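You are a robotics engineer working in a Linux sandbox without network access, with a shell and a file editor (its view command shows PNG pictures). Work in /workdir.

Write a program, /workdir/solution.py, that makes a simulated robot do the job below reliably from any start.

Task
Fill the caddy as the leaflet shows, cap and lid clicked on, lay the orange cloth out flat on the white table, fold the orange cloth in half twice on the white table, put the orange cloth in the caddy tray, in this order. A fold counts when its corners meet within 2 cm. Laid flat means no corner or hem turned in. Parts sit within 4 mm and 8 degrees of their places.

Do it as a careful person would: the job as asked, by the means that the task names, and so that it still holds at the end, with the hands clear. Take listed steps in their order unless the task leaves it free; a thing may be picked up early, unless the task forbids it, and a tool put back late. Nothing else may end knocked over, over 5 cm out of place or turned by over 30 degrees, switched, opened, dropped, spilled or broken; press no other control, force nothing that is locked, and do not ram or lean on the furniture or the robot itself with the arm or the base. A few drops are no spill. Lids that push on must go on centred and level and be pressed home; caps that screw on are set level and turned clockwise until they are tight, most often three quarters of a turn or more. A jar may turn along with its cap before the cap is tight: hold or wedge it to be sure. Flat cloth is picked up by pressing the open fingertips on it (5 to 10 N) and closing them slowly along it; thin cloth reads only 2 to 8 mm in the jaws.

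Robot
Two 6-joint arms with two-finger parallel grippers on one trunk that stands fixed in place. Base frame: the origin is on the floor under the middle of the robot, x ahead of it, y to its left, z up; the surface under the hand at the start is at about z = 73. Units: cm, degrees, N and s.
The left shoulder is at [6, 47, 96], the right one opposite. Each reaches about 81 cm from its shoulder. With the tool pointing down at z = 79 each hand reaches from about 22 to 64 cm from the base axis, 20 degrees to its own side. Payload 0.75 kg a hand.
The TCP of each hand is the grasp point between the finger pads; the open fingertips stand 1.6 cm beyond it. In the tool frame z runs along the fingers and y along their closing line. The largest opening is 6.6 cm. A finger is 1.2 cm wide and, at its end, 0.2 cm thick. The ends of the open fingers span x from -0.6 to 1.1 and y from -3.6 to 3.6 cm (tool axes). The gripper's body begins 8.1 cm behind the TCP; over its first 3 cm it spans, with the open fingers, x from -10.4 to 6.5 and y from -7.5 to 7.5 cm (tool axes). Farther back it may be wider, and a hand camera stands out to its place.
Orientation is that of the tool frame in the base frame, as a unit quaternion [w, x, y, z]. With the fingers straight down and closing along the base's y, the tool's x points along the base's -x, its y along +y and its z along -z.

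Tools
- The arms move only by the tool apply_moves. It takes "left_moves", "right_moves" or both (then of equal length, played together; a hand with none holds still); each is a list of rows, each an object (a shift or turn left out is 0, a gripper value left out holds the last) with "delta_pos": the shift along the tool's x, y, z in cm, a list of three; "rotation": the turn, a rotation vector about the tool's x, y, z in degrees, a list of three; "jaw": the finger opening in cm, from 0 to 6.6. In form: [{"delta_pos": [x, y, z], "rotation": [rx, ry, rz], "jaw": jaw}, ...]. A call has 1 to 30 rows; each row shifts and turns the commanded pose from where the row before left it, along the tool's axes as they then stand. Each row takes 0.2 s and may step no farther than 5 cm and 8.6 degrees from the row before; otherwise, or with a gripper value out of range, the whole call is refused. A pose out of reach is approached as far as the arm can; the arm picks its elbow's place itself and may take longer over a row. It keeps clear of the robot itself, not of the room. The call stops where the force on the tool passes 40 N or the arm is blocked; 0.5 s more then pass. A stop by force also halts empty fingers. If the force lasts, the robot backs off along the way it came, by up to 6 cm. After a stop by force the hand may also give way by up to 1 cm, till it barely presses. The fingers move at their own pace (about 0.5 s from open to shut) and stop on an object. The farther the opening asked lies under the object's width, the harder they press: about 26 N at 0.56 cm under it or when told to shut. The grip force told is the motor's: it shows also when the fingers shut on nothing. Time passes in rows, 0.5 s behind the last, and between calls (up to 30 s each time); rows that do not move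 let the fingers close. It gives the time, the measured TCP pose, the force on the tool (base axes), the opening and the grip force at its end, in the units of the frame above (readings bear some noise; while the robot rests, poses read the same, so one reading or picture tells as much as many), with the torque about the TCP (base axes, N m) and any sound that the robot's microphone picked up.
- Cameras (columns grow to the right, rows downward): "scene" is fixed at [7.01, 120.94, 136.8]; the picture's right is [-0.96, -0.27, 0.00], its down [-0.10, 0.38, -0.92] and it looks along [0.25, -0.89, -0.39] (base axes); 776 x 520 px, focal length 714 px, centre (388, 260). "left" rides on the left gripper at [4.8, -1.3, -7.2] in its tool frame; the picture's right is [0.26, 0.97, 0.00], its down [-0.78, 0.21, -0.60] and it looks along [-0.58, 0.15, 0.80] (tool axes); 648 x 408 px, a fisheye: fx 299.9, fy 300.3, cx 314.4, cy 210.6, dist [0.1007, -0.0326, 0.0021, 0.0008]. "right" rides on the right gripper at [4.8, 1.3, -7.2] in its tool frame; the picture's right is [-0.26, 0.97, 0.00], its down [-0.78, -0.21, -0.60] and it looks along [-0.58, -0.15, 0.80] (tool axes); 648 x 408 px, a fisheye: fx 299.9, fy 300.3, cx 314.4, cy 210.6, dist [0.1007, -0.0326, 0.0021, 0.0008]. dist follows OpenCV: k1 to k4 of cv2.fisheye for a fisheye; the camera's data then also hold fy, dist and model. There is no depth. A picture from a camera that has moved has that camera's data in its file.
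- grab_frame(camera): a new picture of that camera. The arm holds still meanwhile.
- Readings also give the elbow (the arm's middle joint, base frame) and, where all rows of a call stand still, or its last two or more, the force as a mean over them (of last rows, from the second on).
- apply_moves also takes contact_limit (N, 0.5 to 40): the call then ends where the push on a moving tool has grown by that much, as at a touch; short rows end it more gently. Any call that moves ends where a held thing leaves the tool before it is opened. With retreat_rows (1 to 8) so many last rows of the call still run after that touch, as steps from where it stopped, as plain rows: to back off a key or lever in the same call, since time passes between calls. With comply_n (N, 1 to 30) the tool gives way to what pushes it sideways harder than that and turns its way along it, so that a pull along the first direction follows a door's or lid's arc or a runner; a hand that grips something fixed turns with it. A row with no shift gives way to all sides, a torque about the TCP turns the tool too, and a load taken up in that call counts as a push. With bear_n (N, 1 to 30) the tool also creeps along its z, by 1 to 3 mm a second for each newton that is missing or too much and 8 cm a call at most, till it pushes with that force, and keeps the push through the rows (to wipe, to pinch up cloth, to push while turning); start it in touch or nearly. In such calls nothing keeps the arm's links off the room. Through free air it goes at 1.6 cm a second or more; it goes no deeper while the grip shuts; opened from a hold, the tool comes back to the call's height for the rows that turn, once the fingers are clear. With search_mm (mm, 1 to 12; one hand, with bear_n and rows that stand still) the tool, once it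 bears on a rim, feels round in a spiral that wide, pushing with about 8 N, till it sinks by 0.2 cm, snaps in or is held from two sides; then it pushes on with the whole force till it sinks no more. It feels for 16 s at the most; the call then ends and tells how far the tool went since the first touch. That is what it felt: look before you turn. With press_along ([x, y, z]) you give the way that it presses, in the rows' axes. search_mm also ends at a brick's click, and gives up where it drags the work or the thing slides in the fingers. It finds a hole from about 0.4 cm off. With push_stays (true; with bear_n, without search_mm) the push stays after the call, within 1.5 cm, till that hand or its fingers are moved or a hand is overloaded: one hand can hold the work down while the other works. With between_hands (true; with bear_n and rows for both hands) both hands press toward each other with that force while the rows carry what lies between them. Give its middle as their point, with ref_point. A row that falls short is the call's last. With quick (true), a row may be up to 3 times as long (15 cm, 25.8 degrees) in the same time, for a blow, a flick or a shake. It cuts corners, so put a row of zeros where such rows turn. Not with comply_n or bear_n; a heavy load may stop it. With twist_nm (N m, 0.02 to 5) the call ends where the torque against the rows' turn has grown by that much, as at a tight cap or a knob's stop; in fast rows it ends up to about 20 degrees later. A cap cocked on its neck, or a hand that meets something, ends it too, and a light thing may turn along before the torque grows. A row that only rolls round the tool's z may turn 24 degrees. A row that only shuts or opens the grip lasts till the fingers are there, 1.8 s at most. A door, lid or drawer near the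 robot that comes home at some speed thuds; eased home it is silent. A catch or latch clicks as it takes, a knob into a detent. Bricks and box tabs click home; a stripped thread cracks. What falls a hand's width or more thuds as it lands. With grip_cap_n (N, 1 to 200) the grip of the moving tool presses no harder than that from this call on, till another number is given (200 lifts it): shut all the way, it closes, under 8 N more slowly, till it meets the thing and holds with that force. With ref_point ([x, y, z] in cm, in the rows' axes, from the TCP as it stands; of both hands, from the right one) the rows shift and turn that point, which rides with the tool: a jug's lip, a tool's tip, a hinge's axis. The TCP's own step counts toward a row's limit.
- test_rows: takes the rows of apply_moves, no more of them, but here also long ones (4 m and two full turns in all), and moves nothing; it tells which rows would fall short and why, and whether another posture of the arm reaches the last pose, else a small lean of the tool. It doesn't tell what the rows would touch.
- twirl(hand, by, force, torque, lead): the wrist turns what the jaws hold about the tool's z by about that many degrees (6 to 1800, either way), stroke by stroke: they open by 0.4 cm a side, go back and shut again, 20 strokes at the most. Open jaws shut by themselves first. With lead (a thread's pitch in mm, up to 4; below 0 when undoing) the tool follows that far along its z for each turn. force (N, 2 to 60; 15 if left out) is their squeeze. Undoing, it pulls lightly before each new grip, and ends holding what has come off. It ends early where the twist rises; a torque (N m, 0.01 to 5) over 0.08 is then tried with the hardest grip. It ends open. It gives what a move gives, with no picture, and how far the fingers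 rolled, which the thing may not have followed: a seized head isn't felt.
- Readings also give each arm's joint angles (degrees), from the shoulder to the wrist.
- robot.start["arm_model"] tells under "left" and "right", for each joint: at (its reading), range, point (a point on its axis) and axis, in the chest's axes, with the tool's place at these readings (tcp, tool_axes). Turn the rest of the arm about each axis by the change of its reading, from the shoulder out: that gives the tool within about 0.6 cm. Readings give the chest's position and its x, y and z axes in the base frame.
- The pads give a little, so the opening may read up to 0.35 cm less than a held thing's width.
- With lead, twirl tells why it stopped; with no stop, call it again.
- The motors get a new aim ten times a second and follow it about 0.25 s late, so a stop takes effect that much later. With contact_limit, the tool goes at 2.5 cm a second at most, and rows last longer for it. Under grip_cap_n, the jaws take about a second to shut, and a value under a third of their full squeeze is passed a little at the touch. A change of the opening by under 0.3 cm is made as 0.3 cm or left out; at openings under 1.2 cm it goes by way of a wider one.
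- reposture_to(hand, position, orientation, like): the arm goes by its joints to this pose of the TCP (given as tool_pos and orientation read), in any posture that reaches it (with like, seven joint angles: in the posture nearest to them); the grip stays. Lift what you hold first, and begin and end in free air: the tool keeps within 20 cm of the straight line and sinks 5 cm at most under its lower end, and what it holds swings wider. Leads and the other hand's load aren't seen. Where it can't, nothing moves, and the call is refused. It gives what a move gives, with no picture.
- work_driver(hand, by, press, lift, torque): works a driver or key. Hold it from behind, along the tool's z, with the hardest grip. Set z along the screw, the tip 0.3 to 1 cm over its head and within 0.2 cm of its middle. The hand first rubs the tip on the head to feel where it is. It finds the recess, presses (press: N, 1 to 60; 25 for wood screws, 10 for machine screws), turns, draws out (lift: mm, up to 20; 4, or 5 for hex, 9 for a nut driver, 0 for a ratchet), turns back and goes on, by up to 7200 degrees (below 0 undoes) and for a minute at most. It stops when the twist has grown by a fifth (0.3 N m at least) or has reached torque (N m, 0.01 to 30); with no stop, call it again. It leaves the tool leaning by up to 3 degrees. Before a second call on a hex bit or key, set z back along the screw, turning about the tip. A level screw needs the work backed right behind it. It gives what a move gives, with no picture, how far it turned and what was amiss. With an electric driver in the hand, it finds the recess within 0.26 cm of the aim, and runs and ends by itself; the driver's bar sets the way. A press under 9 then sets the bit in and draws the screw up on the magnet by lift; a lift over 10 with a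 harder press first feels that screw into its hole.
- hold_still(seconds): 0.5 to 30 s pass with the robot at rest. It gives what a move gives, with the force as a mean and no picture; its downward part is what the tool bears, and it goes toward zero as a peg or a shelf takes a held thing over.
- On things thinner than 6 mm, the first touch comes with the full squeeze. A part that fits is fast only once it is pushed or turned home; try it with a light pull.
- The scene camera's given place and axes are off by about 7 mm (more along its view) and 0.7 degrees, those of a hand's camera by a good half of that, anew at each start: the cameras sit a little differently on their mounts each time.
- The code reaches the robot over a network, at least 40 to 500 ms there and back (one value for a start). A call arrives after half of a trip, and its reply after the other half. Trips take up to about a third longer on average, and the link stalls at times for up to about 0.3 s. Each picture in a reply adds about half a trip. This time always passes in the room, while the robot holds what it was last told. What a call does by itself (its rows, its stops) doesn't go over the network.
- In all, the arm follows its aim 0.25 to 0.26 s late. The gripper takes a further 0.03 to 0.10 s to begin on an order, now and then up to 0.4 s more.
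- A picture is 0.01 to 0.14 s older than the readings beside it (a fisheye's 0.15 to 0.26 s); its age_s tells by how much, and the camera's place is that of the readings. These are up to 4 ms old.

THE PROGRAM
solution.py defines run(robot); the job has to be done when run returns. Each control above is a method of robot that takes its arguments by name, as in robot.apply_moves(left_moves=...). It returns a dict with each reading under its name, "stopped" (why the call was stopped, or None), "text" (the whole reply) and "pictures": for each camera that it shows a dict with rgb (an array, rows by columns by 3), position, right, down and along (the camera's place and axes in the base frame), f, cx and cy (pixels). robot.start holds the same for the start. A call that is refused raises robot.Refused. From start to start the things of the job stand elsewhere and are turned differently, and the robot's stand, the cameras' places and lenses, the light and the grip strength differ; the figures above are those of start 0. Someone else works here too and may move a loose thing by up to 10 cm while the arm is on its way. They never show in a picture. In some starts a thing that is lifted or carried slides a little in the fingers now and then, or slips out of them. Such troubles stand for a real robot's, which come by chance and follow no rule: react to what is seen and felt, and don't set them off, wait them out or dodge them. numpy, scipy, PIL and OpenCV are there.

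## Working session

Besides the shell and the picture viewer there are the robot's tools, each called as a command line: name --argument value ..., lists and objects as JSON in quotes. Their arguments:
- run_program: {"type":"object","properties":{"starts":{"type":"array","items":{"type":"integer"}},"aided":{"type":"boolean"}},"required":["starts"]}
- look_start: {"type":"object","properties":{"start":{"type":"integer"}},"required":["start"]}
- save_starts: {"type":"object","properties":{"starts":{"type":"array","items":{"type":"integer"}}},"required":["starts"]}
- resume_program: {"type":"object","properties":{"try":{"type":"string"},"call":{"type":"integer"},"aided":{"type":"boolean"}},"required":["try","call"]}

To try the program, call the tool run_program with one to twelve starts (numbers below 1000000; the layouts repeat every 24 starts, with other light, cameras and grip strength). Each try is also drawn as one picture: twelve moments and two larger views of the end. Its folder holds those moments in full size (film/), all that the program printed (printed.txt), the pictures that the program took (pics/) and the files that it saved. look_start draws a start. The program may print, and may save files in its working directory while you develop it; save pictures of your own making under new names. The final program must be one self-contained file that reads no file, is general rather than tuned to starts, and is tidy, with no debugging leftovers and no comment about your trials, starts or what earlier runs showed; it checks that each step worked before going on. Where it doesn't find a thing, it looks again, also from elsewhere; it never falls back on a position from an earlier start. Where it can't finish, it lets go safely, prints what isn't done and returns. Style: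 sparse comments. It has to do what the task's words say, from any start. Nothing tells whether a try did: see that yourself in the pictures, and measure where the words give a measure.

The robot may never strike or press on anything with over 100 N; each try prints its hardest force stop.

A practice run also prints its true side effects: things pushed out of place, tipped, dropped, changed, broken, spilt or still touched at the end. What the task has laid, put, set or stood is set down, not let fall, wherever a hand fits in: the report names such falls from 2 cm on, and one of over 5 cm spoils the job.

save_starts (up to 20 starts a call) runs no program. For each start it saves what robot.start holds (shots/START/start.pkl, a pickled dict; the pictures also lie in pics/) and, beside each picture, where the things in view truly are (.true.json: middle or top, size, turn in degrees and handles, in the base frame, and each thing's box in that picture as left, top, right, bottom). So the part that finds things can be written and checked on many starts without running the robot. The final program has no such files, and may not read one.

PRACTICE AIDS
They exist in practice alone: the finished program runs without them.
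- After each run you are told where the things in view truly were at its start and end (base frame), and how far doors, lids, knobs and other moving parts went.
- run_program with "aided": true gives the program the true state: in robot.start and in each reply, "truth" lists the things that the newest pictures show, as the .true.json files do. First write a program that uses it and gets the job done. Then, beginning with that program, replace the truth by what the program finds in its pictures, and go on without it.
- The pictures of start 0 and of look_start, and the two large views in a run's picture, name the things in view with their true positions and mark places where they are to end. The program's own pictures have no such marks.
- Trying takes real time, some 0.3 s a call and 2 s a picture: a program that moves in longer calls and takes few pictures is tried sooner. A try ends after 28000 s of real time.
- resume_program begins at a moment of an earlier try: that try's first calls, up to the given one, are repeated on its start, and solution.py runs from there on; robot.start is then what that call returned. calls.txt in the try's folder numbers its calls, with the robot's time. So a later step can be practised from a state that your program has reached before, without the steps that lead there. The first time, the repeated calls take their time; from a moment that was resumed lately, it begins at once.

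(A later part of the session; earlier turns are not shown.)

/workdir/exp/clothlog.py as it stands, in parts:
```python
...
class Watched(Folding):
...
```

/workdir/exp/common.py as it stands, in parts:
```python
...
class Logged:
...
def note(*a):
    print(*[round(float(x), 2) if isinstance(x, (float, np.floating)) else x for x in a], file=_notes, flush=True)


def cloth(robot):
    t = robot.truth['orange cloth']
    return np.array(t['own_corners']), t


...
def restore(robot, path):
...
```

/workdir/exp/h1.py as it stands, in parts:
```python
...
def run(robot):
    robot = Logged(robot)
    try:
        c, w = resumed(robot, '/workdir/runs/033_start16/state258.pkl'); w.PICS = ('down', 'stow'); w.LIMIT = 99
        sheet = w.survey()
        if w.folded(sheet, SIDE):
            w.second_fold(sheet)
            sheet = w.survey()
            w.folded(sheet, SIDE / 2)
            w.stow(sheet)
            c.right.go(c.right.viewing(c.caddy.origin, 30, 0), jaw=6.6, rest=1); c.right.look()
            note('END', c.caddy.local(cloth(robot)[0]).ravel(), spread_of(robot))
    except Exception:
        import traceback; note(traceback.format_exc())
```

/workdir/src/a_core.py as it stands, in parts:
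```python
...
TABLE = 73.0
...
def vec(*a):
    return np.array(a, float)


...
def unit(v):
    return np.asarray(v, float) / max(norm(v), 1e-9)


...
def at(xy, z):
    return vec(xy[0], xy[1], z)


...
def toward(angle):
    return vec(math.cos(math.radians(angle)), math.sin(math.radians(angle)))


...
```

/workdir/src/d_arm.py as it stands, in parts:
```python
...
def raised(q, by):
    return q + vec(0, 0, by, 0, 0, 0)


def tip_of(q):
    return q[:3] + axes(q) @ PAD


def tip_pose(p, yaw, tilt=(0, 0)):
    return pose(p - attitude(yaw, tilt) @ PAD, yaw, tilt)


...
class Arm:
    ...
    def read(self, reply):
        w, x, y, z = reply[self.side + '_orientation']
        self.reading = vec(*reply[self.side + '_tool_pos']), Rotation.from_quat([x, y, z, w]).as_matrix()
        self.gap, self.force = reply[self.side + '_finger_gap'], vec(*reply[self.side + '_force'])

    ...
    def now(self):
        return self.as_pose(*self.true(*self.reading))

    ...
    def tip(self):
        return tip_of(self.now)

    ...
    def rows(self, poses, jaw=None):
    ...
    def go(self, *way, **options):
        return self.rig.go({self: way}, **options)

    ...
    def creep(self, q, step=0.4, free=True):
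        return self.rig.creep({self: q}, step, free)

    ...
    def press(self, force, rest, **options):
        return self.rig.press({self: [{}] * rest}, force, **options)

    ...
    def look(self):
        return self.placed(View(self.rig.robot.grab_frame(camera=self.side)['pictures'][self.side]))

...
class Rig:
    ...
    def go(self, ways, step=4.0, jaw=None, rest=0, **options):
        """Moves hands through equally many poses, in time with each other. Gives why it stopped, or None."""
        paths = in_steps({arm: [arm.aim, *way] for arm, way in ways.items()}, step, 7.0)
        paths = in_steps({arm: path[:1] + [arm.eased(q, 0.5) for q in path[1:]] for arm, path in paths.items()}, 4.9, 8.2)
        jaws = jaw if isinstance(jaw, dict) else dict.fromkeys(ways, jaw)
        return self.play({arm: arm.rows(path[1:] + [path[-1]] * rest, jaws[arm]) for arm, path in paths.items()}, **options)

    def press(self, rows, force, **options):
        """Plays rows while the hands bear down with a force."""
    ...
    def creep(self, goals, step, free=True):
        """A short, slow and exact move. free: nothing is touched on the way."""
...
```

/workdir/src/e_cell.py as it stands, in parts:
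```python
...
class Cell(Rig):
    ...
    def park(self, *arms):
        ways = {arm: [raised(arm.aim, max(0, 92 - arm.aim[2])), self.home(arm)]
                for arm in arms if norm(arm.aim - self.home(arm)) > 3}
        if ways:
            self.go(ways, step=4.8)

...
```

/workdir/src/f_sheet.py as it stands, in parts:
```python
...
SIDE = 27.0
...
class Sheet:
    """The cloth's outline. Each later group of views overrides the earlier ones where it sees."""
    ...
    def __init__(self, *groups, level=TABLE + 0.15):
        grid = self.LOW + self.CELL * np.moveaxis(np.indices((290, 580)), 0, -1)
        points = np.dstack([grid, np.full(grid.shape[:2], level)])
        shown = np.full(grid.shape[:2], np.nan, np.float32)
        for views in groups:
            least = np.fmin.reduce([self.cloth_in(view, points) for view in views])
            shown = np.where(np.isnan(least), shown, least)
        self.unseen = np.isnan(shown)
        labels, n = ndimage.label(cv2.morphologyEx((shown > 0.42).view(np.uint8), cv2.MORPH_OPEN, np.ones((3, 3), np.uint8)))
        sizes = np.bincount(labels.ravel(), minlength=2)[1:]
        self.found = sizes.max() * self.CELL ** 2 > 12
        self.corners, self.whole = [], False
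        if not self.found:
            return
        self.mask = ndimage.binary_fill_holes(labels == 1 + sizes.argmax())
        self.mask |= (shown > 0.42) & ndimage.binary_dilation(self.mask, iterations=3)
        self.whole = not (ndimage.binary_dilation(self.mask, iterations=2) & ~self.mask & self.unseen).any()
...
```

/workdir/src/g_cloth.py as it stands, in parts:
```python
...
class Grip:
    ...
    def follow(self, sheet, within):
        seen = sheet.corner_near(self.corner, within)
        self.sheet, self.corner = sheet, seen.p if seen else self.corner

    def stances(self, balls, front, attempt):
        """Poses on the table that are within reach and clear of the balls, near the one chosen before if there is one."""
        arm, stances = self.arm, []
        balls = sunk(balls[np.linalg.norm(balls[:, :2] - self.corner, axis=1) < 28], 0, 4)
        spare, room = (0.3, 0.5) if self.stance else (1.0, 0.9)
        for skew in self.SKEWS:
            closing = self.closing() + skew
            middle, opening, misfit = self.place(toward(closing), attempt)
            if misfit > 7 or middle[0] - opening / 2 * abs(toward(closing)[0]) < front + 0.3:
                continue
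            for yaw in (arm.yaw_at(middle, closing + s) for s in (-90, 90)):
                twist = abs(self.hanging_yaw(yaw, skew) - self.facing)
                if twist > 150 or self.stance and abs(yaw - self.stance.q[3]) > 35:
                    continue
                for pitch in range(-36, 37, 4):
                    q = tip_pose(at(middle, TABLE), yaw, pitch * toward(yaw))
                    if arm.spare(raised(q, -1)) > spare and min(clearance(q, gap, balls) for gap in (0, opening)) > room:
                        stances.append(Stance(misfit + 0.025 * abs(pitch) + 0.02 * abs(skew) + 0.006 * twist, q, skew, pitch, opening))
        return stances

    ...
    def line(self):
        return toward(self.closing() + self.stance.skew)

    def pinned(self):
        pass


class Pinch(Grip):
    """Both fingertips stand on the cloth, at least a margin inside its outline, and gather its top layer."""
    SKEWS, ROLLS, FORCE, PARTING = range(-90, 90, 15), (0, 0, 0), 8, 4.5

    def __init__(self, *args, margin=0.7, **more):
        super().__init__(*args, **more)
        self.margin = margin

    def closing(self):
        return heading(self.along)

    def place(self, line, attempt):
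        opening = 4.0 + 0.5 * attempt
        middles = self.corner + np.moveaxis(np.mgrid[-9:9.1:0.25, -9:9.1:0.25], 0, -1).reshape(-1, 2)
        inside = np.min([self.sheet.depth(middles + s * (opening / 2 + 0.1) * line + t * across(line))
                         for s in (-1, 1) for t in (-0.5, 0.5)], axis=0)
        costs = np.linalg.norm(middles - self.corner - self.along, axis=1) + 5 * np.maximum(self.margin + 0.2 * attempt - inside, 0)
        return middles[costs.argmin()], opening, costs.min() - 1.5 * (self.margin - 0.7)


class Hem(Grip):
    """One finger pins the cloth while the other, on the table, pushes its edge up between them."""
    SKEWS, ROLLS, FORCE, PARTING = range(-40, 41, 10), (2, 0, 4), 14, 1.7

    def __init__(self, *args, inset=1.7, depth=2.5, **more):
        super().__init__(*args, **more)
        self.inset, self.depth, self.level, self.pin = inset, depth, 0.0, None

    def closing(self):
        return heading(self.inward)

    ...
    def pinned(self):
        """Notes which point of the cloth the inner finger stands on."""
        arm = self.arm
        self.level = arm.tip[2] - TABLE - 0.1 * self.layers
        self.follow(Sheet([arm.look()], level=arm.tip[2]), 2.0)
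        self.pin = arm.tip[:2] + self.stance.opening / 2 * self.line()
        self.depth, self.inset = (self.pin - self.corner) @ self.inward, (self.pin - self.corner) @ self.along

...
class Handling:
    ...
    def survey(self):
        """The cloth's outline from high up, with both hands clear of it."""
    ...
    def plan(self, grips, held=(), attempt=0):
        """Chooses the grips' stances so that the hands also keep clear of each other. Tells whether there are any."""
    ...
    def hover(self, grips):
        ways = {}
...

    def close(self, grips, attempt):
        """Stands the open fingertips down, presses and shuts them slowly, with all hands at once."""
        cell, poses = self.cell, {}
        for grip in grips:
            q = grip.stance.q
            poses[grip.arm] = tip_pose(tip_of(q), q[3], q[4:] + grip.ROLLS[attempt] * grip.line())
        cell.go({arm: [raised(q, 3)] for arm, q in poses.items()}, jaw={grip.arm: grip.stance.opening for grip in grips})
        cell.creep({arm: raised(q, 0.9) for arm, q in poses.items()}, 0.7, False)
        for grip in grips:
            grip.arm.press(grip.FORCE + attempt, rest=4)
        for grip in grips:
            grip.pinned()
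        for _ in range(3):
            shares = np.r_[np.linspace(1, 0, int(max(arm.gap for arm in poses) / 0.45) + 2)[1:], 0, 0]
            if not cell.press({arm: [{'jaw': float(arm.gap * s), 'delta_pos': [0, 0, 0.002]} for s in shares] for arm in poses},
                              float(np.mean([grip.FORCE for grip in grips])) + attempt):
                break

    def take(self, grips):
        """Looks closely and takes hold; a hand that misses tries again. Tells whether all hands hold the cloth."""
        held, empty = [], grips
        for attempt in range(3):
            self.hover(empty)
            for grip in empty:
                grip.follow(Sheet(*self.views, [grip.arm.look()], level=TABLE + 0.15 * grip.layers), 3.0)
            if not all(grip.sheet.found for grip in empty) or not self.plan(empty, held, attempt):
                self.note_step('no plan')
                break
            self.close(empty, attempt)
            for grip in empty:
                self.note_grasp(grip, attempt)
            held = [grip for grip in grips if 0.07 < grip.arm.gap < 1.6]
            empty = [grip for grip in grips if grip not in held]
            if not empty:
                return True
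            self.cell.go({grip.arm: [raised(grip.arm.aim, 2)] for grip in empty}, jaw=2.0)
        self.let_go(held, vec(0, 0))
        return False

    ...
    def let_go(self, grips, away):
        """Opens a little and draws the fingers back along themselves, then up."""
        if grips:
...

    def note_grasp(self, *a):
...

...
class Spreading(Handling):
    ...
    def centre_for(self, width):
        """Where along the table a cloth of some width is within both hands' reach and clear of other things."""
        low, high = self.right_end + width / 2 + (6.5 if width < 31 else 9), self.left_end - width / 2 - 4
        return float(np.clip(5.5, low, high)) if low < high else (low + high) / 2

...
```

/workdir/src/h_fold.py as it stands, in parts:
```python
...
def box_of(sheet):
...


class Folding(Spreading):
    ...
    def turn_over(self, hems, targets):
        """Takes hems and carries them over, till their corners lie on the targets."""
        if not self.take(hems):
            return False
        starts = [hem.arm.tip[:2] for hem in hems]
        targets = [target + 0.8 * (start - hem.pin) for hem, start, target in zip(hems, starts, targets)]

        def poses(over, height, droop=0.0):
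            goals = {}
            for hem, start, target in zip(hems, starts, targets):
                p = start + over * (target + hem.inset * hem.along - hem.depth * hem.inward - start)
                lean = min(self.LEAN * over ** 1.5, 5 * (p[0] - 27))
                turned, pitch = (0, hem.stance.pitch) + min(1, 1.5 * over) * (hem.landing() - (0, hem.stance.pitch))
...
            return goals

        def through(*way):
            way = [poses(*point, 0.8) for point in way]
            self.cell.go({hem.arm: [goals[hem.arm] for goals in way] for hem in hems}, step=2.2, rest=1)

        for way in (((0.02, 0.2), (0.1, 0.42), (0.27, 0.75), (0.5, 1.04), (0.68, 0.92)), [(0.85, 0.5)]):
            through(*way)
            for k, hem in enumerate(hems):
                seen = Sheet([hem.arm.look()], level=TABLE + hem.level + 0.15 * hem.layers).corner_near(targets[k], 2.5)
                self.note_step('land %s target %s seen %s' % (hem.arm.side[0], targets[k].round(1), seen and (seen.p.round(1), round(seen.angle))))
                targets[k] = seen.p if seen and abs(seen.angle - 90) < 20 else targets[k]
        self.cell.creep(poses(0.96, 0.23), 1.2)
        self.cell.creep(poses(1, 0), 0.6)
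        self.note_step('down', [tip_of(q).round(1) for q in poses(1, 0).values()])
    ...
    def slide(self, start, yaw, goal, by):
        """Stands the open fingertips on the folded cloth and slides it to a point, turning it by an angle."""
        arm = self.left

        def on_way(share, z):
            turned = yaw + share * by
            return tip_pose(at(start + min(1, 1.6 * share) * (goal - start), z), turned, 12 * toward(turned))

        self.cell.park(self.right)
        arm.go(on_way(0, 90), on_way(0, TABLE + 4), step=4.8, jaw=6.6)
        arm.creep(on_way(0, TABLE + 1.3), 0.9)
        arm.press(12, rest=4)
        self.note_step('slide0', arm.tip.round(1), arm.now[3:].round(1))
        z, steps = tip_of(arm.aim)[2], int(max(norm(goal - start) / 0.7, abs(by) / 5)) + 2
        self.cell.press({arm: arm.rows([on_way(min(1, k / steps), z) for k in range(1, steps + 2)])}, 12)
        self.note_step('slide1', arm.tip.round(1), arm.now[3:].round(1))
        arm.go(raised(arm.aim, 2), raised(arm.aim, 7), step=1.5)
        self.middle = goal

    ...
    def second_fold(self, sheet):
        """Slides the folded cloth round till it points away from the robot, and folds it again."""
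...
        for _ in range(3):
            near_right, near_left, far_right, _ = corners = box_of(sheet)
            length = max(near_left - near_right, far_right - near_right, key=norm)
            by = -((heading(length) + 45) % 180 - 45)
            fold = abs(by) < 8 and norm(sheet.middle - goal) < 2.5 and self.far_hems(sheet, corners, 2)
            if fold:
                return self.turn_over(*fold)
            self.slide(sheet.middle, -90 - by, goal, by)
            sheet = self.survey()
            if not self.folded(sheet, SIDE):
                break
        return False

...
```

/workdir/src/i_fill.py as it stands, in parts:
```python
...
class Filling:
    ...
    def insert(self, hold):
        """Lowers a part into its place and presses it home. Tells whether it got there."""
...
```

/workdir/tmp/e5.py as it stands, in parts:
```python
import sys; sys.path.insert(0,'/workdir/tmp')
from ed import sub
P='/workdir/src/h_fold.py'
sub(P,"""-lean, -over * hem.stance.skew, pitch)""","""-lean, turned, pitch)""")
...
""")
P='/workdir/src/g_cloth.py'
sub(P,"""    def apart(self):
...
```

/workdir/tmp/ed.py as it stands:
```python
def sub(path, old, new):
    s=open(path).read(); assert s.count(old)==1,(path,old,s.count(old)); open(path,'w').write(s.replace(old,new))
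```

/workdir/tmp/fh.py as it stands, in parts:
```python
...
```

```bash
cd /workdir; cat > tmp/e6.py <<'EOF'
import sys; sys.path.insert(0,'/workdir/tmp')
from ed import sub
P='/workdir/src/g_cloth.py'
s=open(P).read()
i=s.index("    def close(self, grips, attempt):"); j=s.index("    def take(self, grips):")
s=s[:i]+'''    def close(self, grips, attempt):
        """Stands the open fingertips down, presses and shuts them slowly, with all hands at once."""
        cell = self.cell
        poses = {grip.arm: grip.rolled(grip.stance.q, grip.roll(grip.stance.opening, attempt)) for grip in grips}
        cell.go({arm: [raised(q, 3.2)] for arm, q in poses.items()}, jaw={grip.arm: grip.stance.opening for grip in grips})
        cell.creep({arm: raised(q, 0.9) for arm, q in poses.items()}, 0.7, False)
        for grip in grips:
            grip.arm.press(grip.FORCE + attempt, rest=4)
        for grip in grips:
            grip.pinned()
        for _ in range(3):
            shares = np.r_[np.linspace(1, 0, int(max(arm.gap for arm in poses) / 0.45) + 2)[1:], 0, 0]
            if not cell.press({grip.arm: grip.shutting(shares, attempt) for grip in grips},
                              float(np.mean([grip.FORCE for grip in grips])) + attempt):
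                break

'''+s[j:]
open(P,'w').write(s)
sub(P,'''    def pinned(self):
        pass

''','''    def rolled(self, q, by, shift=0.0):
        return tip_pose(tip_of(q) + at(shift * self.line(), 0), q[3], q[4:] + by * self.line())

    def roll(self, gap, attempt):
        return 0.0

    def pinned(self):
        pass

    def shutting(self, shares, attempt):
        """Rows that narrow the opening to shares of what it is."""
        arm, q = self.arm, self.arm.aim
        actual = (arm.now[4:] - self.stance.q[4:]) @ self.line()
        poses = [self.rolled(q, self.roll(arm.gap * s, attempt) + self.DEFLECTION * (1 - s) - actual, self.PULL * (1 - s)) for s in shares]
        return [dict(row, jaw=float(arm.gap * s)) for row, s in zip(arm.rows(poses), shares)]

''')
sub(P,"SKEWS, ROLLS, FORCE, PARTING = range(-90, 90, 15), (0, 0, 0), 8, 4.5","SKEWS, FORCE, PARTING, DEFLECTION, PULL = range(-90, 90, 15), 8, 4.5, 0, 0")
sub(P,"SKEWS, ROLLS, FORCE, PARTING = range(-40, 41, 10), (2, 0, 4), 14, 1.7","SKEWS, FORCE, PARTING, DEFLECTION, PULL, THICK = range(-40, 41, 10), 14, 1.7, 2, 0, 0.11")
sub(P,'''    def place(self, line, attempt):
        pins =''','''    def roll(self, gap, attempt):
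        """The lean that keeps the outer finger on the table while the inner one stands on the cloth."""
        return math.degrees(self.THICK * self.layers / max(gap, 1.3)) + (0, -2, 2)[attempt]

    def place(self, line, attempt):
        pins =''')
sub(P,"self.follow(Sheet([arm.look()], level=arm.tip[2]), 2.0)","self.follow(Sheet(*self.sheet.groups, [arm.look()], level=arm.tip[2]), 1.5)")
P='/workdir/src/f_sheet.py'
sub(P,"        self.unseen = np.isnan(shown)\n","        self.groups, self.unseen = groups, np.isnan(shown)\n")
P='/workdir/src/h_fold.py'
sub(P,"turned = yaw + share * by\n","turned = yaw + share * by / 0.85  # the cloth slips a little as it turns\n")
EOF
python tmp/e6.py
cat > exp/h2.py <<'EOF'


def resumed(robot, path):
    c, st = restore(robot, path)
    w = Watched(c); vars(w).update(st['work']); w.im = None
    return c, w


def trial(w, hem, **par):
    vars(hem).update(par); arm = hem.arm; robot = w.cell.robot
    if not w.plan([hem]): return note('no plan')
    before = cloth(robot)[0]
    w.hover([hem]); hem.follow(Sheet(*w.views, [arm.look()], level=TABLE + 0.3), 3.0 if hem.inset < 3 else 0)
    if hem.inset > 3: hem.follow = lambda *a: None
    w.plan([hem]); w.close([hem], 0); w.note_grasp(hem, 0)
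    arm.look(); note('   par', par, 'shut', (cloth(robot)[0] - before).round(1).ravel())
    q = arm.now
    arm.go(raised(arm.aim, 4) + np.r_[0.7 * hem.inward, 0, 0, 0, 0], step=1.5, rest=1); arm.look()
    note('   up %.2f' % arm.gap, arm.tip.round(1), cloth(robot)[0].ravel())
    arm.creep(raised(q, 0.8), 1.2, False); w.let_go([hem], -hem.inward)


def run(robot):
    robot = Logged(robot)
    try:
        c, w = resumed(robot, '/workdir/runs/033_start16/state258.pkl'); w.LIMIT = 99
        sheet = w.survey()
        w.slide(sheet.middle, -10, vec(42, 3), -80)
        c.park(c.right)
        for k, par in enumerate(PARS):
            sheet = w.survey(); c.park(c.right); nr, nl, fr, fl = box_of(sheet); u = unit(nl - fl); v = unit(fr - fl)
            args = [(fl, v, u, 1.7), (nl, v, -u, 1.7), (fl, u, v, 9), (fl, u, v, 18)][k]
            trial(w, Hem(c.left, sheet, *args[:3], layers=2, inset=args[3]), **par)
        w.survey()
    except Exception:
        import traceback; note(traceback.format_exc())

PARS = [dict(PULL=0), dict(PULL=2.5), dict(PULL=0), dict(PULL=2.5)]
EOF
./mk.sh src/[a-i]_*.py exp/common.py exp/clothlog.py exp/h2.py; python tmp/mock.py 0 | tail -3 | cut -c1-200
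```

```text
2121 solution.py
    True True
    True True ['Hl y-89 s0 p4', 'Hr y70 s-20 p24', 'Hl y100 s10 p-32', 'Hr y-110 s-20 p-24', 'Hr y89 s0 p8']
    {'': [6.1, 9.0, 1.2, 9.0], 'survey': [-0.1, 3.8, 50.2, 2.7], 'fold1': [0.6, 1.5, 28.0, 2.1], 'slide': [1.4, 9.0, 12.5, 9.0], 'fold2': [-1.7, 1.2, 44.9, 3.1], 'stow': [-1.0, 4.3, 28.7, 9.0]} 412 2
```

resume_program --try "033_start16" --call 258 --aided true

```text
start 16: the program ran to its end; ended at 566 s after 76 calls; force stops 0; side effects: none; picture: runs/035_start16/film.png
truly, at the start (base frame, cm): screen spray middle [39.3, -8.4, 77.8], turned 169.0 degrees; dust brush middle [29.3, -40.8, 79.1], turned -86.0 degrees; putty tin middle [28.6, -49.4, 74.8], turned 105.0 degrees; spray cap middle [35.4, -26.9, 74.5], turned -126.0 degrees; putty lid middle [33.4, -14.6, 73.6], turned 94.0 degrees; orange cloth middle [52.8, -12.6, 74.7], its own corners [[43.6, -7.6, 73.1], [46.2, -14.8, 73.1], [59.7, -20.9, 73.1], [50.9, -5.0, 73.1]], 25% lying open; white table top [56.8, 13.0, 73.0], turned -90.0 degrees; caddy tray top [45.3, -40.0, 73.6], turned -90.0 degrees; brush stand middle [29.3, -40.8, 74.2], turned -86.0 degrees; cleaning caddy middle [48.2, -40.0, 74.8], turned -90.0 degrees; leaflet middle [74.4, -22.7, 86.3], turned -92.0 degrees
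truly, at the end (base frame, cm): screen spray middle [57.6, -34.0, 78.4], turned 63.0 degrees; dust brush middle [57.7, -40.0, 79.1], turned 19.0 degrees; putty tin middle [57.7, -45.8, 75.4], turned 2.0 degrees; spray cap middle [57.6, -34.0, 82.3], turned -179.0 degrees; putty lid middle [57.7, -45.8, 77.1], turned 120.0 degrees; orange cloth middle [43.1, 4.1, 73.3], its own corners [[29.4, 7.8, 73.1], [29.5, 7.7, 73.7], [54.2, 13.5, 74.0], [54.0, 13.2, 73.4]], 49% lying open; white table top [56.8, 13.0, 73.0], turned -90.0 degrees; caddy tray top [45.3, -40.0, 73.6], turned -90.0 degrees; green t-shirt middle [50.2, 34.1, 76.5], its own corners (two of the hem, then the upper outer ends) [[52.6, 28.1, 73.1], [47.9, 33.2, 73.1], [51.2, 44.9, 73.1], [54.1, 36.6, 73.1]], the middle of its top edge [52.4, 35.7, 80.7], 17% lying open
```

```bash
cd /workdir; R=$(ls runs | tail -1); cat runs/$R/notes.txt; python tmp/fh.py $R 266 400 b
```

```text
260 SURVEY 7 area 0.5 open 0.50 [ 24.5 -10.5  73.1  25.3  -9.9  73.8  29.1  15.7  73.4  29.2  16.2  73.2] [ 0.5  1.2 25.9 26.4 26.6 27.1] 
264    slide0 [33.2  2.4 73.2] [-9.4 10.6 -1.5] | 
265    slide1 [41.4  1.3 73.3] [-104.1   -2.6  -14.1] | 
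268 SURVEY 8 area 0.5 open 0.50 [27.1  8.4 73.1 27.8  7.7 73.9 53.3  9.8 73.4 54.  10.  73.1] [ 0.8  1.3 25.6 26.2 26.3 26.9] 
276 STOP left hand out of reach, approached as far as the arm can: row 3 (row 3: joint 2 at its end (1 is at the shoulder); short
277 STOP left hand out of reach, approached as far as the arm can: row 1 (row 1: joint 2 at its end (1 is at the shoulder); short
278 STOP stopped in row 2 (left hand): the held thing left the tool; the commanded pose is now the 
278   Hem l 0 corner [54.1 10.3] off [0.2 0.1 0.5] yaw -86 skew 0 pitch 12 op 3.45 depth 2.69 inset 1.68 level 0.1 GAP 0.95
   par {'PULL': 0} shut [ 1.   0.6  0.   1.3  1.  -0.1  0.7 -0.4  1.3 -0.4 -0.5  0.4]
   up 0.95 [52.9  8.8 76.4] [28.1  9.  73.1 29.1  8.6 73.8 53.4  9.7 77.1 54.  10.1 73.4]
286 SURVEY 9 area 0.51 open 0.50 [28.1  9.  73.1 29.2  8.7 73.8 54.9  9.6 74.1 54.3 10.  73.4] [ 1.   1.3 25.1 25.7 26.2 26.8] 
294   Hem l 0 corner [28.1  9.1] off [ 2.7 -0.5  0. ] yaw -87 skew 0 pitch 0 op 3.3 depth 2.91 inset 1.7 level -0.16 GAP 0.24
   par {'PULL': 2.5} shut [ 3.5 -1.3 -0.1  2.  -0.6  0.5 -0.5  0.2 -0.2 -0.5  0.1 -0.1]
   up 0.22 [31.9  8.  74.6] [31.9  9.  74.6 31.6  9.3 76.  54.4  9.8 74.  53.9 10.1 73.3]
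302 SURVEY 10 area 0.48 open 0.47 [31.3  9.4 73.1 31.   9.1 73.7 54.4  9.8 73.9 53.8 10.2 73.3] [ 0.7  0.9 22.5 22.8 23.1 23.4] 
310   Hem l 0 corner [55.7 10.7] off [0.7 0.3 0.2] yaw 2 skew 0 pitch 0 op 2.9 depth 2.59 inset 8.62 level -0.08 GAP 0.84
   par {'PULL': 0} shut [-1.5  0.2  0.  -1.6  0.2  0.   0.4  1.3 -0.1  0.   0.7  0. ]
   up 0.15 [46.4  9.7 74.3] [29.8  9.6 73.1 29.5  9.3 73.7 53.7 11.8 75.1 53.6 11.4 73.4]
318 SURVEY 11 area 0.5 open 0.49 [29.1  9.6 73.1 28.8  9.3 73.7 54.2 13.7 73.9 54.1 13.3 73.4] [ 0.6  0.7 25.3 25.4 25.6 25.8] 
326   Hem l 0 corner [55.3 14.2] off [ 1.5 -2.4  0.1] yaw 8 skew 0 pitch 0 op 2.7 depth 2.66 inset 17.61 level -0.11 GAP 0.22
   par {'PULL': 2.5} shut [ 0.4 -1.1  0.   0.7 -0.8  0.1 -0.2  0.   0.  -0.3  0.1  0. ]
   up 0.20 [38.1  8.3 74.3] [28.7  8.2 73.1 28.8  8.1 73.8 53.2 14.2 73.8 53.  13.9 73.3]
334 SURVEY 12 area 0.49 open 0.49 [29.4  7.8 73.1 29.5  7.7 73.7 54.2 13.5 74.  54.  13.2 73.4] [ 0.6  0.7 25.1 25.2 25.4 25.5] 
274 l bear gap 3.23 tip [53.2  8.6 73.3] yaw -86 ydir [1.  0.1] y rises -3.5 pitch -12.9 F [-7.  6. 15.] T [0.3, 0.01, 0.2]
276 l bear gap 1.91 tip [53.72  8.57 73.31] yaw -86 ydir [1.  0.1] y rises -4.8 pitch -13.7 F [ 1.  2. 12.] T [0.16, -0.07, 0.1]
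277 l bear gap 1.43 tip [53.59  8.5  73.29] yaw -86 ydir [1.  0.1] y rises -5.2 pitch -13.9 F [ 5. -1. 11.] T [0.14, 0.02, 0.02]
278 l bear gap 0.95 tip [53.55  8.51 73.52] yaw -86 ydir [1.  0.1] y rises -5.5 pitch -13.8 F [-7.  6.  2.] T [-0.06, -0.03, -0.01]
292 l bear gap 3.30 tip [29.4   7.42 73.04] yaw -88 ydir [1. 0.] y rises 4.8 pitch 0.4 F [-5.  8. 22.] T [0.12, 0.44, -0.04]
294 l bear gap 0.24 tip [31.67  6.71 73.04] yaw -89 ydir [1. 0.] y rises 12.0 pitch -0.4 F [-4.  4. 16.] T [0.14, -0.02, 0.11]
308 l bear gap 2.97 tip [47.07  9.29 73.12] yaw 2 ydir [-0.  1.] y rises -4.5 pitch -0.7 F [-10.   7.  18.] T [0.43, 0.26, 0.05]
310 l bear gap 0.84 tip [47.42  9.62 73.15] yaw 2 ydir [-0.  1.] y rises -11.4 pitch -0.5 F [-2.  4. 16.] T [0.23, 0.31, -0.04]
324 l bear gap 2.75 tip [38.05 10.31 73.09] yaw 8 ydir [-0.1  1. ] y rises -5.0 pitch -0.9 F [-7.  6. 19.] T [0.41, 0.35, 0.08]
326 l bear gap 0.22 tip [39.13  8.03 73.12] yaw 9 ydir [-0.1  1. ] y rises -12.1 pitch -1.1 F [-3.  4. 15.] T [0.06, 0.11, 0.02]
```

```bash
cd /workdir; python tmp/mr.py 4 0.75 100,0,600,330 035_start16:275,279,281,286,293,295,297,302,309,311,313,318,325,327,329,334
```

```text
(no output)
```

View /workdir/tmp/m.png

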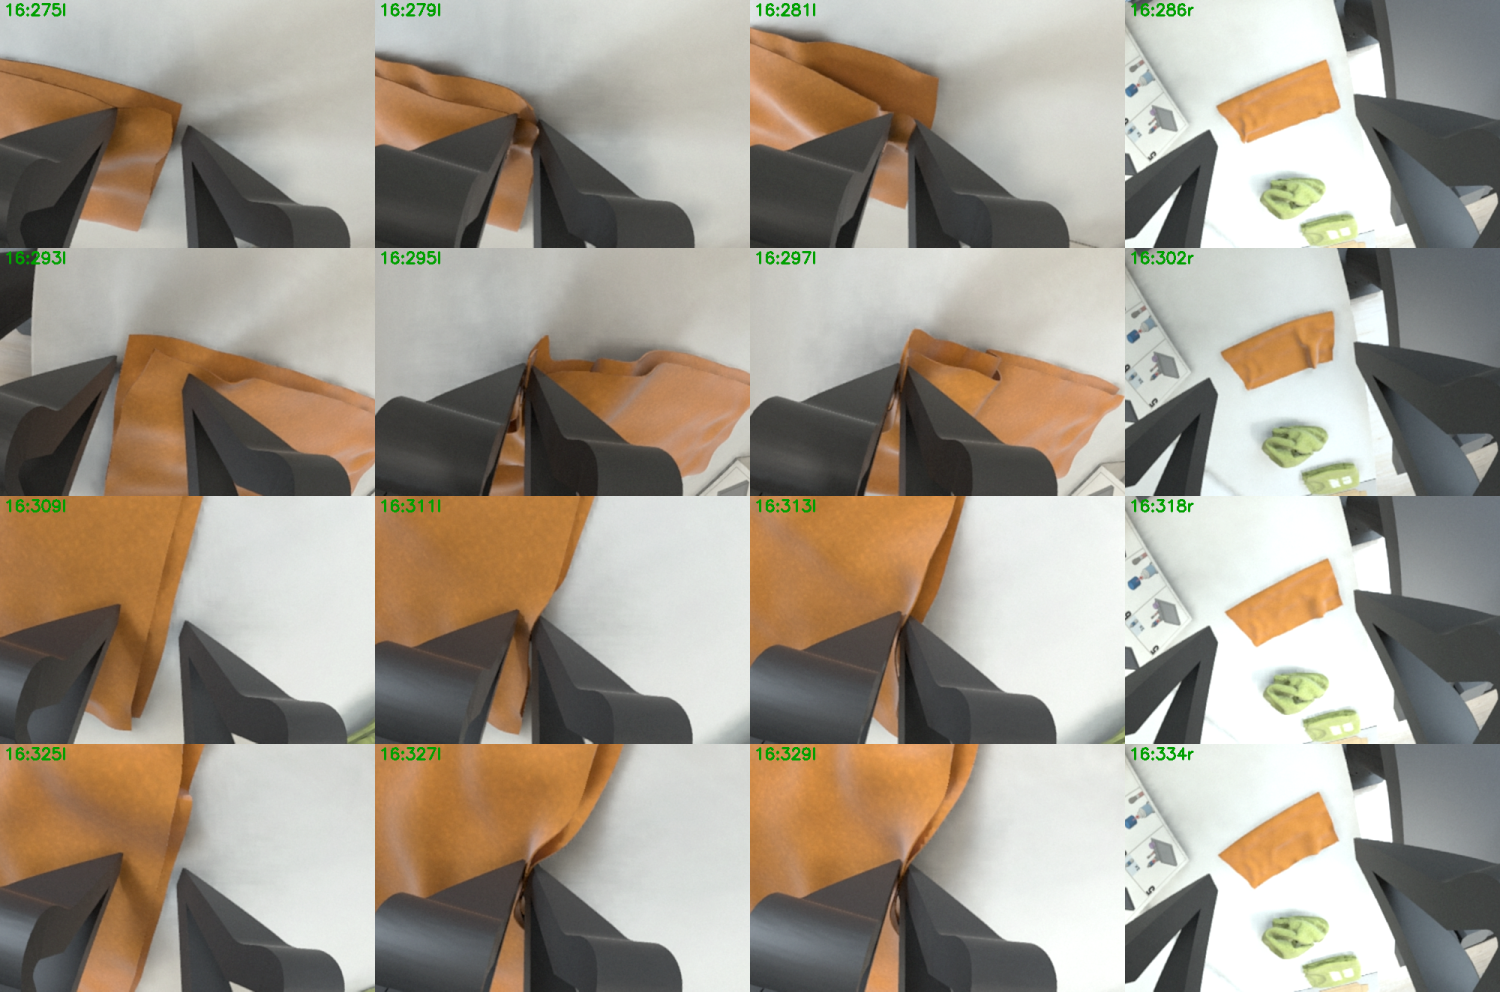

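```bash
cd /workdir; cat > tmp/e7.py <<'EOF'
import sys; sys.path.insert(0,'/workdir/tmp')
from ed import sub
P='/workdir/src/g_cloth.py'
sub(P,"14, 1.7, 2, 0, 0.11","14, 1.7, 2, 2.5, 0.11")
sub(P,"return math.degrees(self.THICK * self.layers / max(gap, 1.3)) + (0, -2, 2)[attempt]","return min(7.0, math.degrees(self.THICK * self.layers / max(gap, 1.6))) + (0, -1.5, 2)[attempt]")
sub(P,"""                    q = tip_pose(at(middle, TABLE), yaw, pitch * toward(yaw))
""","""                    q = tip_pose(at(middle, TABLE), yaw, pitch * toward(yaw) + self.roll(opening, attempt) * toward(closing))
""")
sub(P,"""        poses = {grip.arm: grip.rolled(grip.stance.q, grip.roll(grip.stance.opening, attempt)) for grip in grips}
""","""        poses = {grip.arm: grip.stance.q for grip in grips}
""")
sub(P,"""        actual = (arm.now[4:] - self.stance.q[4:]) @ self.line()
""","""        actual = (arm.now[4:] - self.stance.pitch * toward(self.stance.q[3])) @ self.line()
""")
sub(P,"float(np.clip(5.5, low, high))","float(np.clip(1, low, high))")
sub(P,"spare, room = (0.3, 0.5) if self.stance else (1.0, 0.9)","spare, room = (0.4, 0.5) if self.stance else (1.0, 0.9)")
P='/workdir/src/h_fold.py'
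sub(P,"""        starts = [hem.arm.tip[:2] for hem in hems]
        targets = [target + 0.8 * (start - hem.pin) for hem, start, target in zip(hems, starts, targets)]
""","""        out = -hems[0].inward * max(0.5, max(self.front + 1.8, 28) - min(target[0] for target in targets))
        starts, targets = [hem.pin + out for hem in hems], [target + out for target in targets]
""")
sub(P,"lean = min(self.LEAN * over ** 1.5, 5 * (p[0] - 27))","lean = min(8 + (self.LEAN - 8) * over ** 1.5, 5 * (p[0] - 27))")
sub(P,"(((0.02, 0.2), (0.1, 0.42),","(((-0.03, 0.16), (0.1, 0.42),")
sub(P,"goal = vec(max(self.front + 1, 26.5) + SIDE / 2, max(0, self.right_end + 13.5))","goal = vec(min(self.front + 0.5, 27.5) + SIDE / 2, max(0, self.right_end + 13))")
sub(P,"""        self.cell.press({arm: arm.rows([on_way(min(1, k / steps), z) for k in range(1, steps + 2)])}, 12)
""","""        self.cell.press({arm: arm.rows([on_way(min(1, k / steps), z) for k in range(1, steps + 2)])}, 12)
        self.cell.press({arm: arm.rows([arm.aim + np.r_[s * (goal - arm.tip[:2]), 0, 0, 0, 0] for s in (0.4, 0.8, 1.1, 1.1)])}, 12)
""")
EOF
python tmp/e7.py; python tmp/mock.py 0 | cut -c1-250 | grep -v "True True$"; sed -i "s/w.PICS = ('down', 'stow')/w.PICS = ('down', 'stow')/" exp/h1.py; ./mk.sh src/[a-i]_*.py exp/common.py exp/clothlog.py exp/h1.py
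```

```text
tray 45.3 -20 y 9.5
2106 solution.py
Traceback (most recent call last):
  File "/workdir/tmp/mock.py", line 54, in <module>
    if r: w.turn_over(*r)
          ~~~~~~~~~~~^^^^
  File "/workdir/src/h_fold.py", line 49, in turn_over
    through(*way)
    ~~~~~~~^^^^^^
  File "/workdir/src/h_fold.py", line 45, in through
    way = [poses(*point, 0.8) for point in way]
           ~~~~~^^^^^^^^^^^^^
  File "/workdir/src/h_fold.py", line 41, in poses
    goals[hem.arm] = hem.pose(p, max(height * (SIDE / 2 - hem.depth), 1.2) + droop, -lean, turned, pitch)
                     ~~~~~~~~^^^^^^^^^^^^^^^^^^^^^^^^^^^^^^^^^^^^^^^^^^^^^^^^^^^^^^^^^^^^^^^^^^^^^^^^^^^^
  File "/workdir/src/g_cloth.py", line 128, in pose
    poses = [tip_pose(at(p, TABLE + self.level + z), yaw, lean * line + pitch * toward(yaw))
             ~~~~~~~~^^^^^^^^^^^^^^^^^^^^^^^^^^^^^^^^^^^^^^^^^^^^^^^^^^^^^^^^^^^^^^^^^^^^^^^
  File "/workdir/src/d_arm.py", line 14, in tip_pose
    return pose(p - attitude(yaw, tilt) @ PAD, yaw, tilt)
                    ~~~~~~~~^^^^^^^^^^^
  File "/workdir/src/a_core.py", line 66, in attitude
    return tipped(tilt) @ turn([0, 0, yaw]) @ np.diag([-1.0, 1.0, -1.0])
           ~~~~~~^^^^^^
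  File "/workdir/src/a_core.py", line 61, in tipped
    return turn([tilt[1], -tilt[0], 0])
  File "/workdir/src/a_core.py", line 53, in turn
    return Rotation.from_rotvec(np.radians(rotvec_deg)).as_matrix()
                                ~~~~~~~~~~^^^^^^^^^^^^
TypeError: ufunc 'radians' not supported for the input types, and the inputs could not be safely coerced to any supported types according to the casting rule ''safe''
```

resume_program --try "033_start16" --call 258 --aided true

```text
start 16: the program ran to its end; ended at 484 s after 22 calls; force stops 0; side effects: screen cloth is still touched; picture: runs/036_start16/film.png
truly, at the start (base frame, cm): screen spray middle [39.3, -8.4, 77.8], turned 169.0 degrees; dust brush middle [29.3, -40.8, 79.1], turned -86.0 degrees; putty tin middle [28.6, -49.4, 74.8], turned 105.0 degrees; spray cap middle [35.4, -26.9, 74.5], turned -126.0 degrees; putty lid middle [33.4, -14.6, 73.6], turned 94.0 degrees; orange cloth middle [52.8, -12.6, 74.7], its own corners [[43.6, -7.6, 73.1], [46.2, -14.8, 73.1], [59.7, -20.9, 73.1], [50.9, -5.0, 73.1]], 25% lying open; white table top [56.8, 13.0, 73.0], turned -90.0 degrees; caddy tray top [45.3, -40.0, 73.6], turned -90.0 degrees; brush stand middle [29.3, -40.8, 74.2], turned -86.0 degrees; cleaning caddy middle [48.2, -40.0, 74.8], turned -90.0 degrees; leaflet middle [74.4, -22.7, 86.3], turned -92.0 degrees
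truly, at the end (base frame, cm): screen spray middle [57.6, -34.0, 78.4], turned 63.0 degrees; dust brush middle [57.7, -40.0, 79.1], turned 19.0 degrees; putty tin middle [57.7, -45.8, 75.4], turned 2.0 degrees; spray cap middle [57.6, -34.0, 82.3], turned -179.0 degrees; putty lid middle [57.7, -45.8, 77.1], turned 120.0 degrees; orange cloth middle [39.1, 1.9, 73.3], its own corners [[25.7, 8.5, 73.1], [26.4, 7.9, 73.8], [50.0, 7.7, 73.3], [49.9, 7.6, 73.7]], 46% lying open; caddy tray top [45.3, -40.0, 73.6], turned -90.0 degrees; green t-shirt middle [50.2, 34.1, 76.5], its own corners (two of the hem, then the upper outer ends) [[52.6, 28.1, 73.1], [47.9, 33.2, 73.1], [51.2, 44.9, 73.1], [54.1, 36.6, 73.1]], the middle of its top edge [52.4, 35.7, 80.7], 17% lying open; leaflet middle [74.4, -22.7, 86.3], turned -92.0 degrees; cleaning caddy middle [48.2, -40.0, 74.8], turned -90.0 degrees; brush stand middle [29.4, -40.7, 74.2], turned -86.0 degrees
```

```bash
cd /workdir; R=$(ls runs | tail -1); cat runs/$R/notes.txt; python tmp/fh.py $R 268 400 b
```

```text
260 SURVEY 7 area 0.5 open 0.50 [ 24.5 -10.5  73.1  25.3  -9.9  73.8  29.1  15.7  73.4  29.2  16.2  73.2] [ 0.5  1.2 25.9 26.4 26.6 27.1] 
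260    box 28.26 x 13.54 fill 0.962 | 
264    slide0 [33.2  2.5 73.2] [-9.6 10.5 -1.6] | 
266    slide1 [38.7 -0.4 73.3] [-104.    -2.6  -14.1] | 
269 SURVEY 8 area 0.5 open 0.50 [24.7  7.7 73.1 25.4  7.  73.9 51.   7.9 73.4 51.6  8.  73.1] [ 0.7  1.3 25.6 26.2 26.3 26.9] 
269    box 27.64 x 13.71 fill 0.969 | 
280   Hem l 0 corner [51.9  8.1] off [-1.  -0.4  0.3] yaw 91 skew 0 pitch -12 op 3.45 depth 2.8 inset 1.73 level 0.09 GAP 0.26
280   Hem r 0 corner [52.9 -5.1] off [-1.   0.9  0.8] yaw -99 skew -10 pitch -16 op 3.4 depth 3.45 inset 1.54 level 0.59 GAP 0.26
Traceback (most recent call last):
  File "solution.py", line 2099, in run
    w.second_fold(sheet)
    ~~~~~~~~~~~~~^^^^^^^
  File "solution.py", line 1595, in second_fold
    return self.turn_over(*fold)
           ~~~~~~~~~~~~~~^^^^^^^
  File "solution.py", line 1549, in turn_over
    through(*way)
    ~~~~~~~^^^^^^
  File "solution.py", line 1545, in through
    way = [poses(*point, 0.8) for point in way]
           ~~~~~^^^^^^^^^^^^^
  File "solution.py", line 1541, in poses
    goals[hem.arm] = hem.pose(p, max(height * (SIDE / 2 - hem.depth), 1.2) + droop, -lean, turned, pitch)
                     ~~~~~~~~^^^^^^^^^^^^^^^^^^^^^^^^^^^^^^^^^^^^^^^^^^^^^^^^^^^^^^^^^^^^^^^^^^^^^^^^^^^^
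  File "solution.py", line 1255, in pose
    poses = [tip_pose(at(p, TABLE + self.level + z), yaw, lean * line + pitch * toward(yaw))
             ~~~~~~~~^^^^^^^^^^^^^^^^^^^^^^^^^^^^^^^^^^^^^^^^^^^^^^^^^^^^^^^^^^^^^^^^^^^^^^^
  File "solution.py", line 584, in tip_pose
    return pose(p - attitude(yaw, tilt) @ PAD, yaw, tilt)
                    ~~~~~~~~^^^^^^^^^^^
  File "solution.py", line 66, in attitude
    return tipped(tilt) @ turn([0, 0, yaw]) @ np.diag([-1.0, 1.0, -1.0])
           ~~~~~~^^^^^^
  File "solution.py", line 61, in tipped
    return turn([tilt[1], -tilt[0], 0])
  File "solution.py", line 53, in turn
    return Rotation.from_rotvec(np.radians(rotvec_deg)).as_matrix()
                                ~~~~~~~~~~^^^^^^^^^^^^
TypeError: ufunc 'radians' not supported for the input types, and the inputs could not be safely coerced to any supported types according to the casting rule ''safe''

276 l bear gap 3.26 tip [50.87  6.34 73.3 ] yaw 91 ydir [-1. -0.] y rises 4.1 pitch 12.2 F [-14.  12.  15.] T [0.03, -0.16, 0.21]
277 r bear gap 3.37 tip [51.09 -3.85 73.79] yaw -98 ydir [ 1.  -0.1] y rises -4.2 pitch 17.9 F [-6. -4. 10.] T [0.0, -0.13, -0.09]
280 l bear gap 0.26 tip [49.88  6.   73.31] yaw 92 ydir [-1. -0.] y rises 6.4 pitch 14.0 F [ 7. -3. 14.] T [0.08, 0.11, 0.03]
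280 r bear gap 0.26 tip [50.44 -3.52 73.76] yaw -99 ydir [ 1.  -0.1] y rises -6.7 pitch 19.9 F [ 6.  2. 14.] T [0.0, -0.06, -0.02]
```

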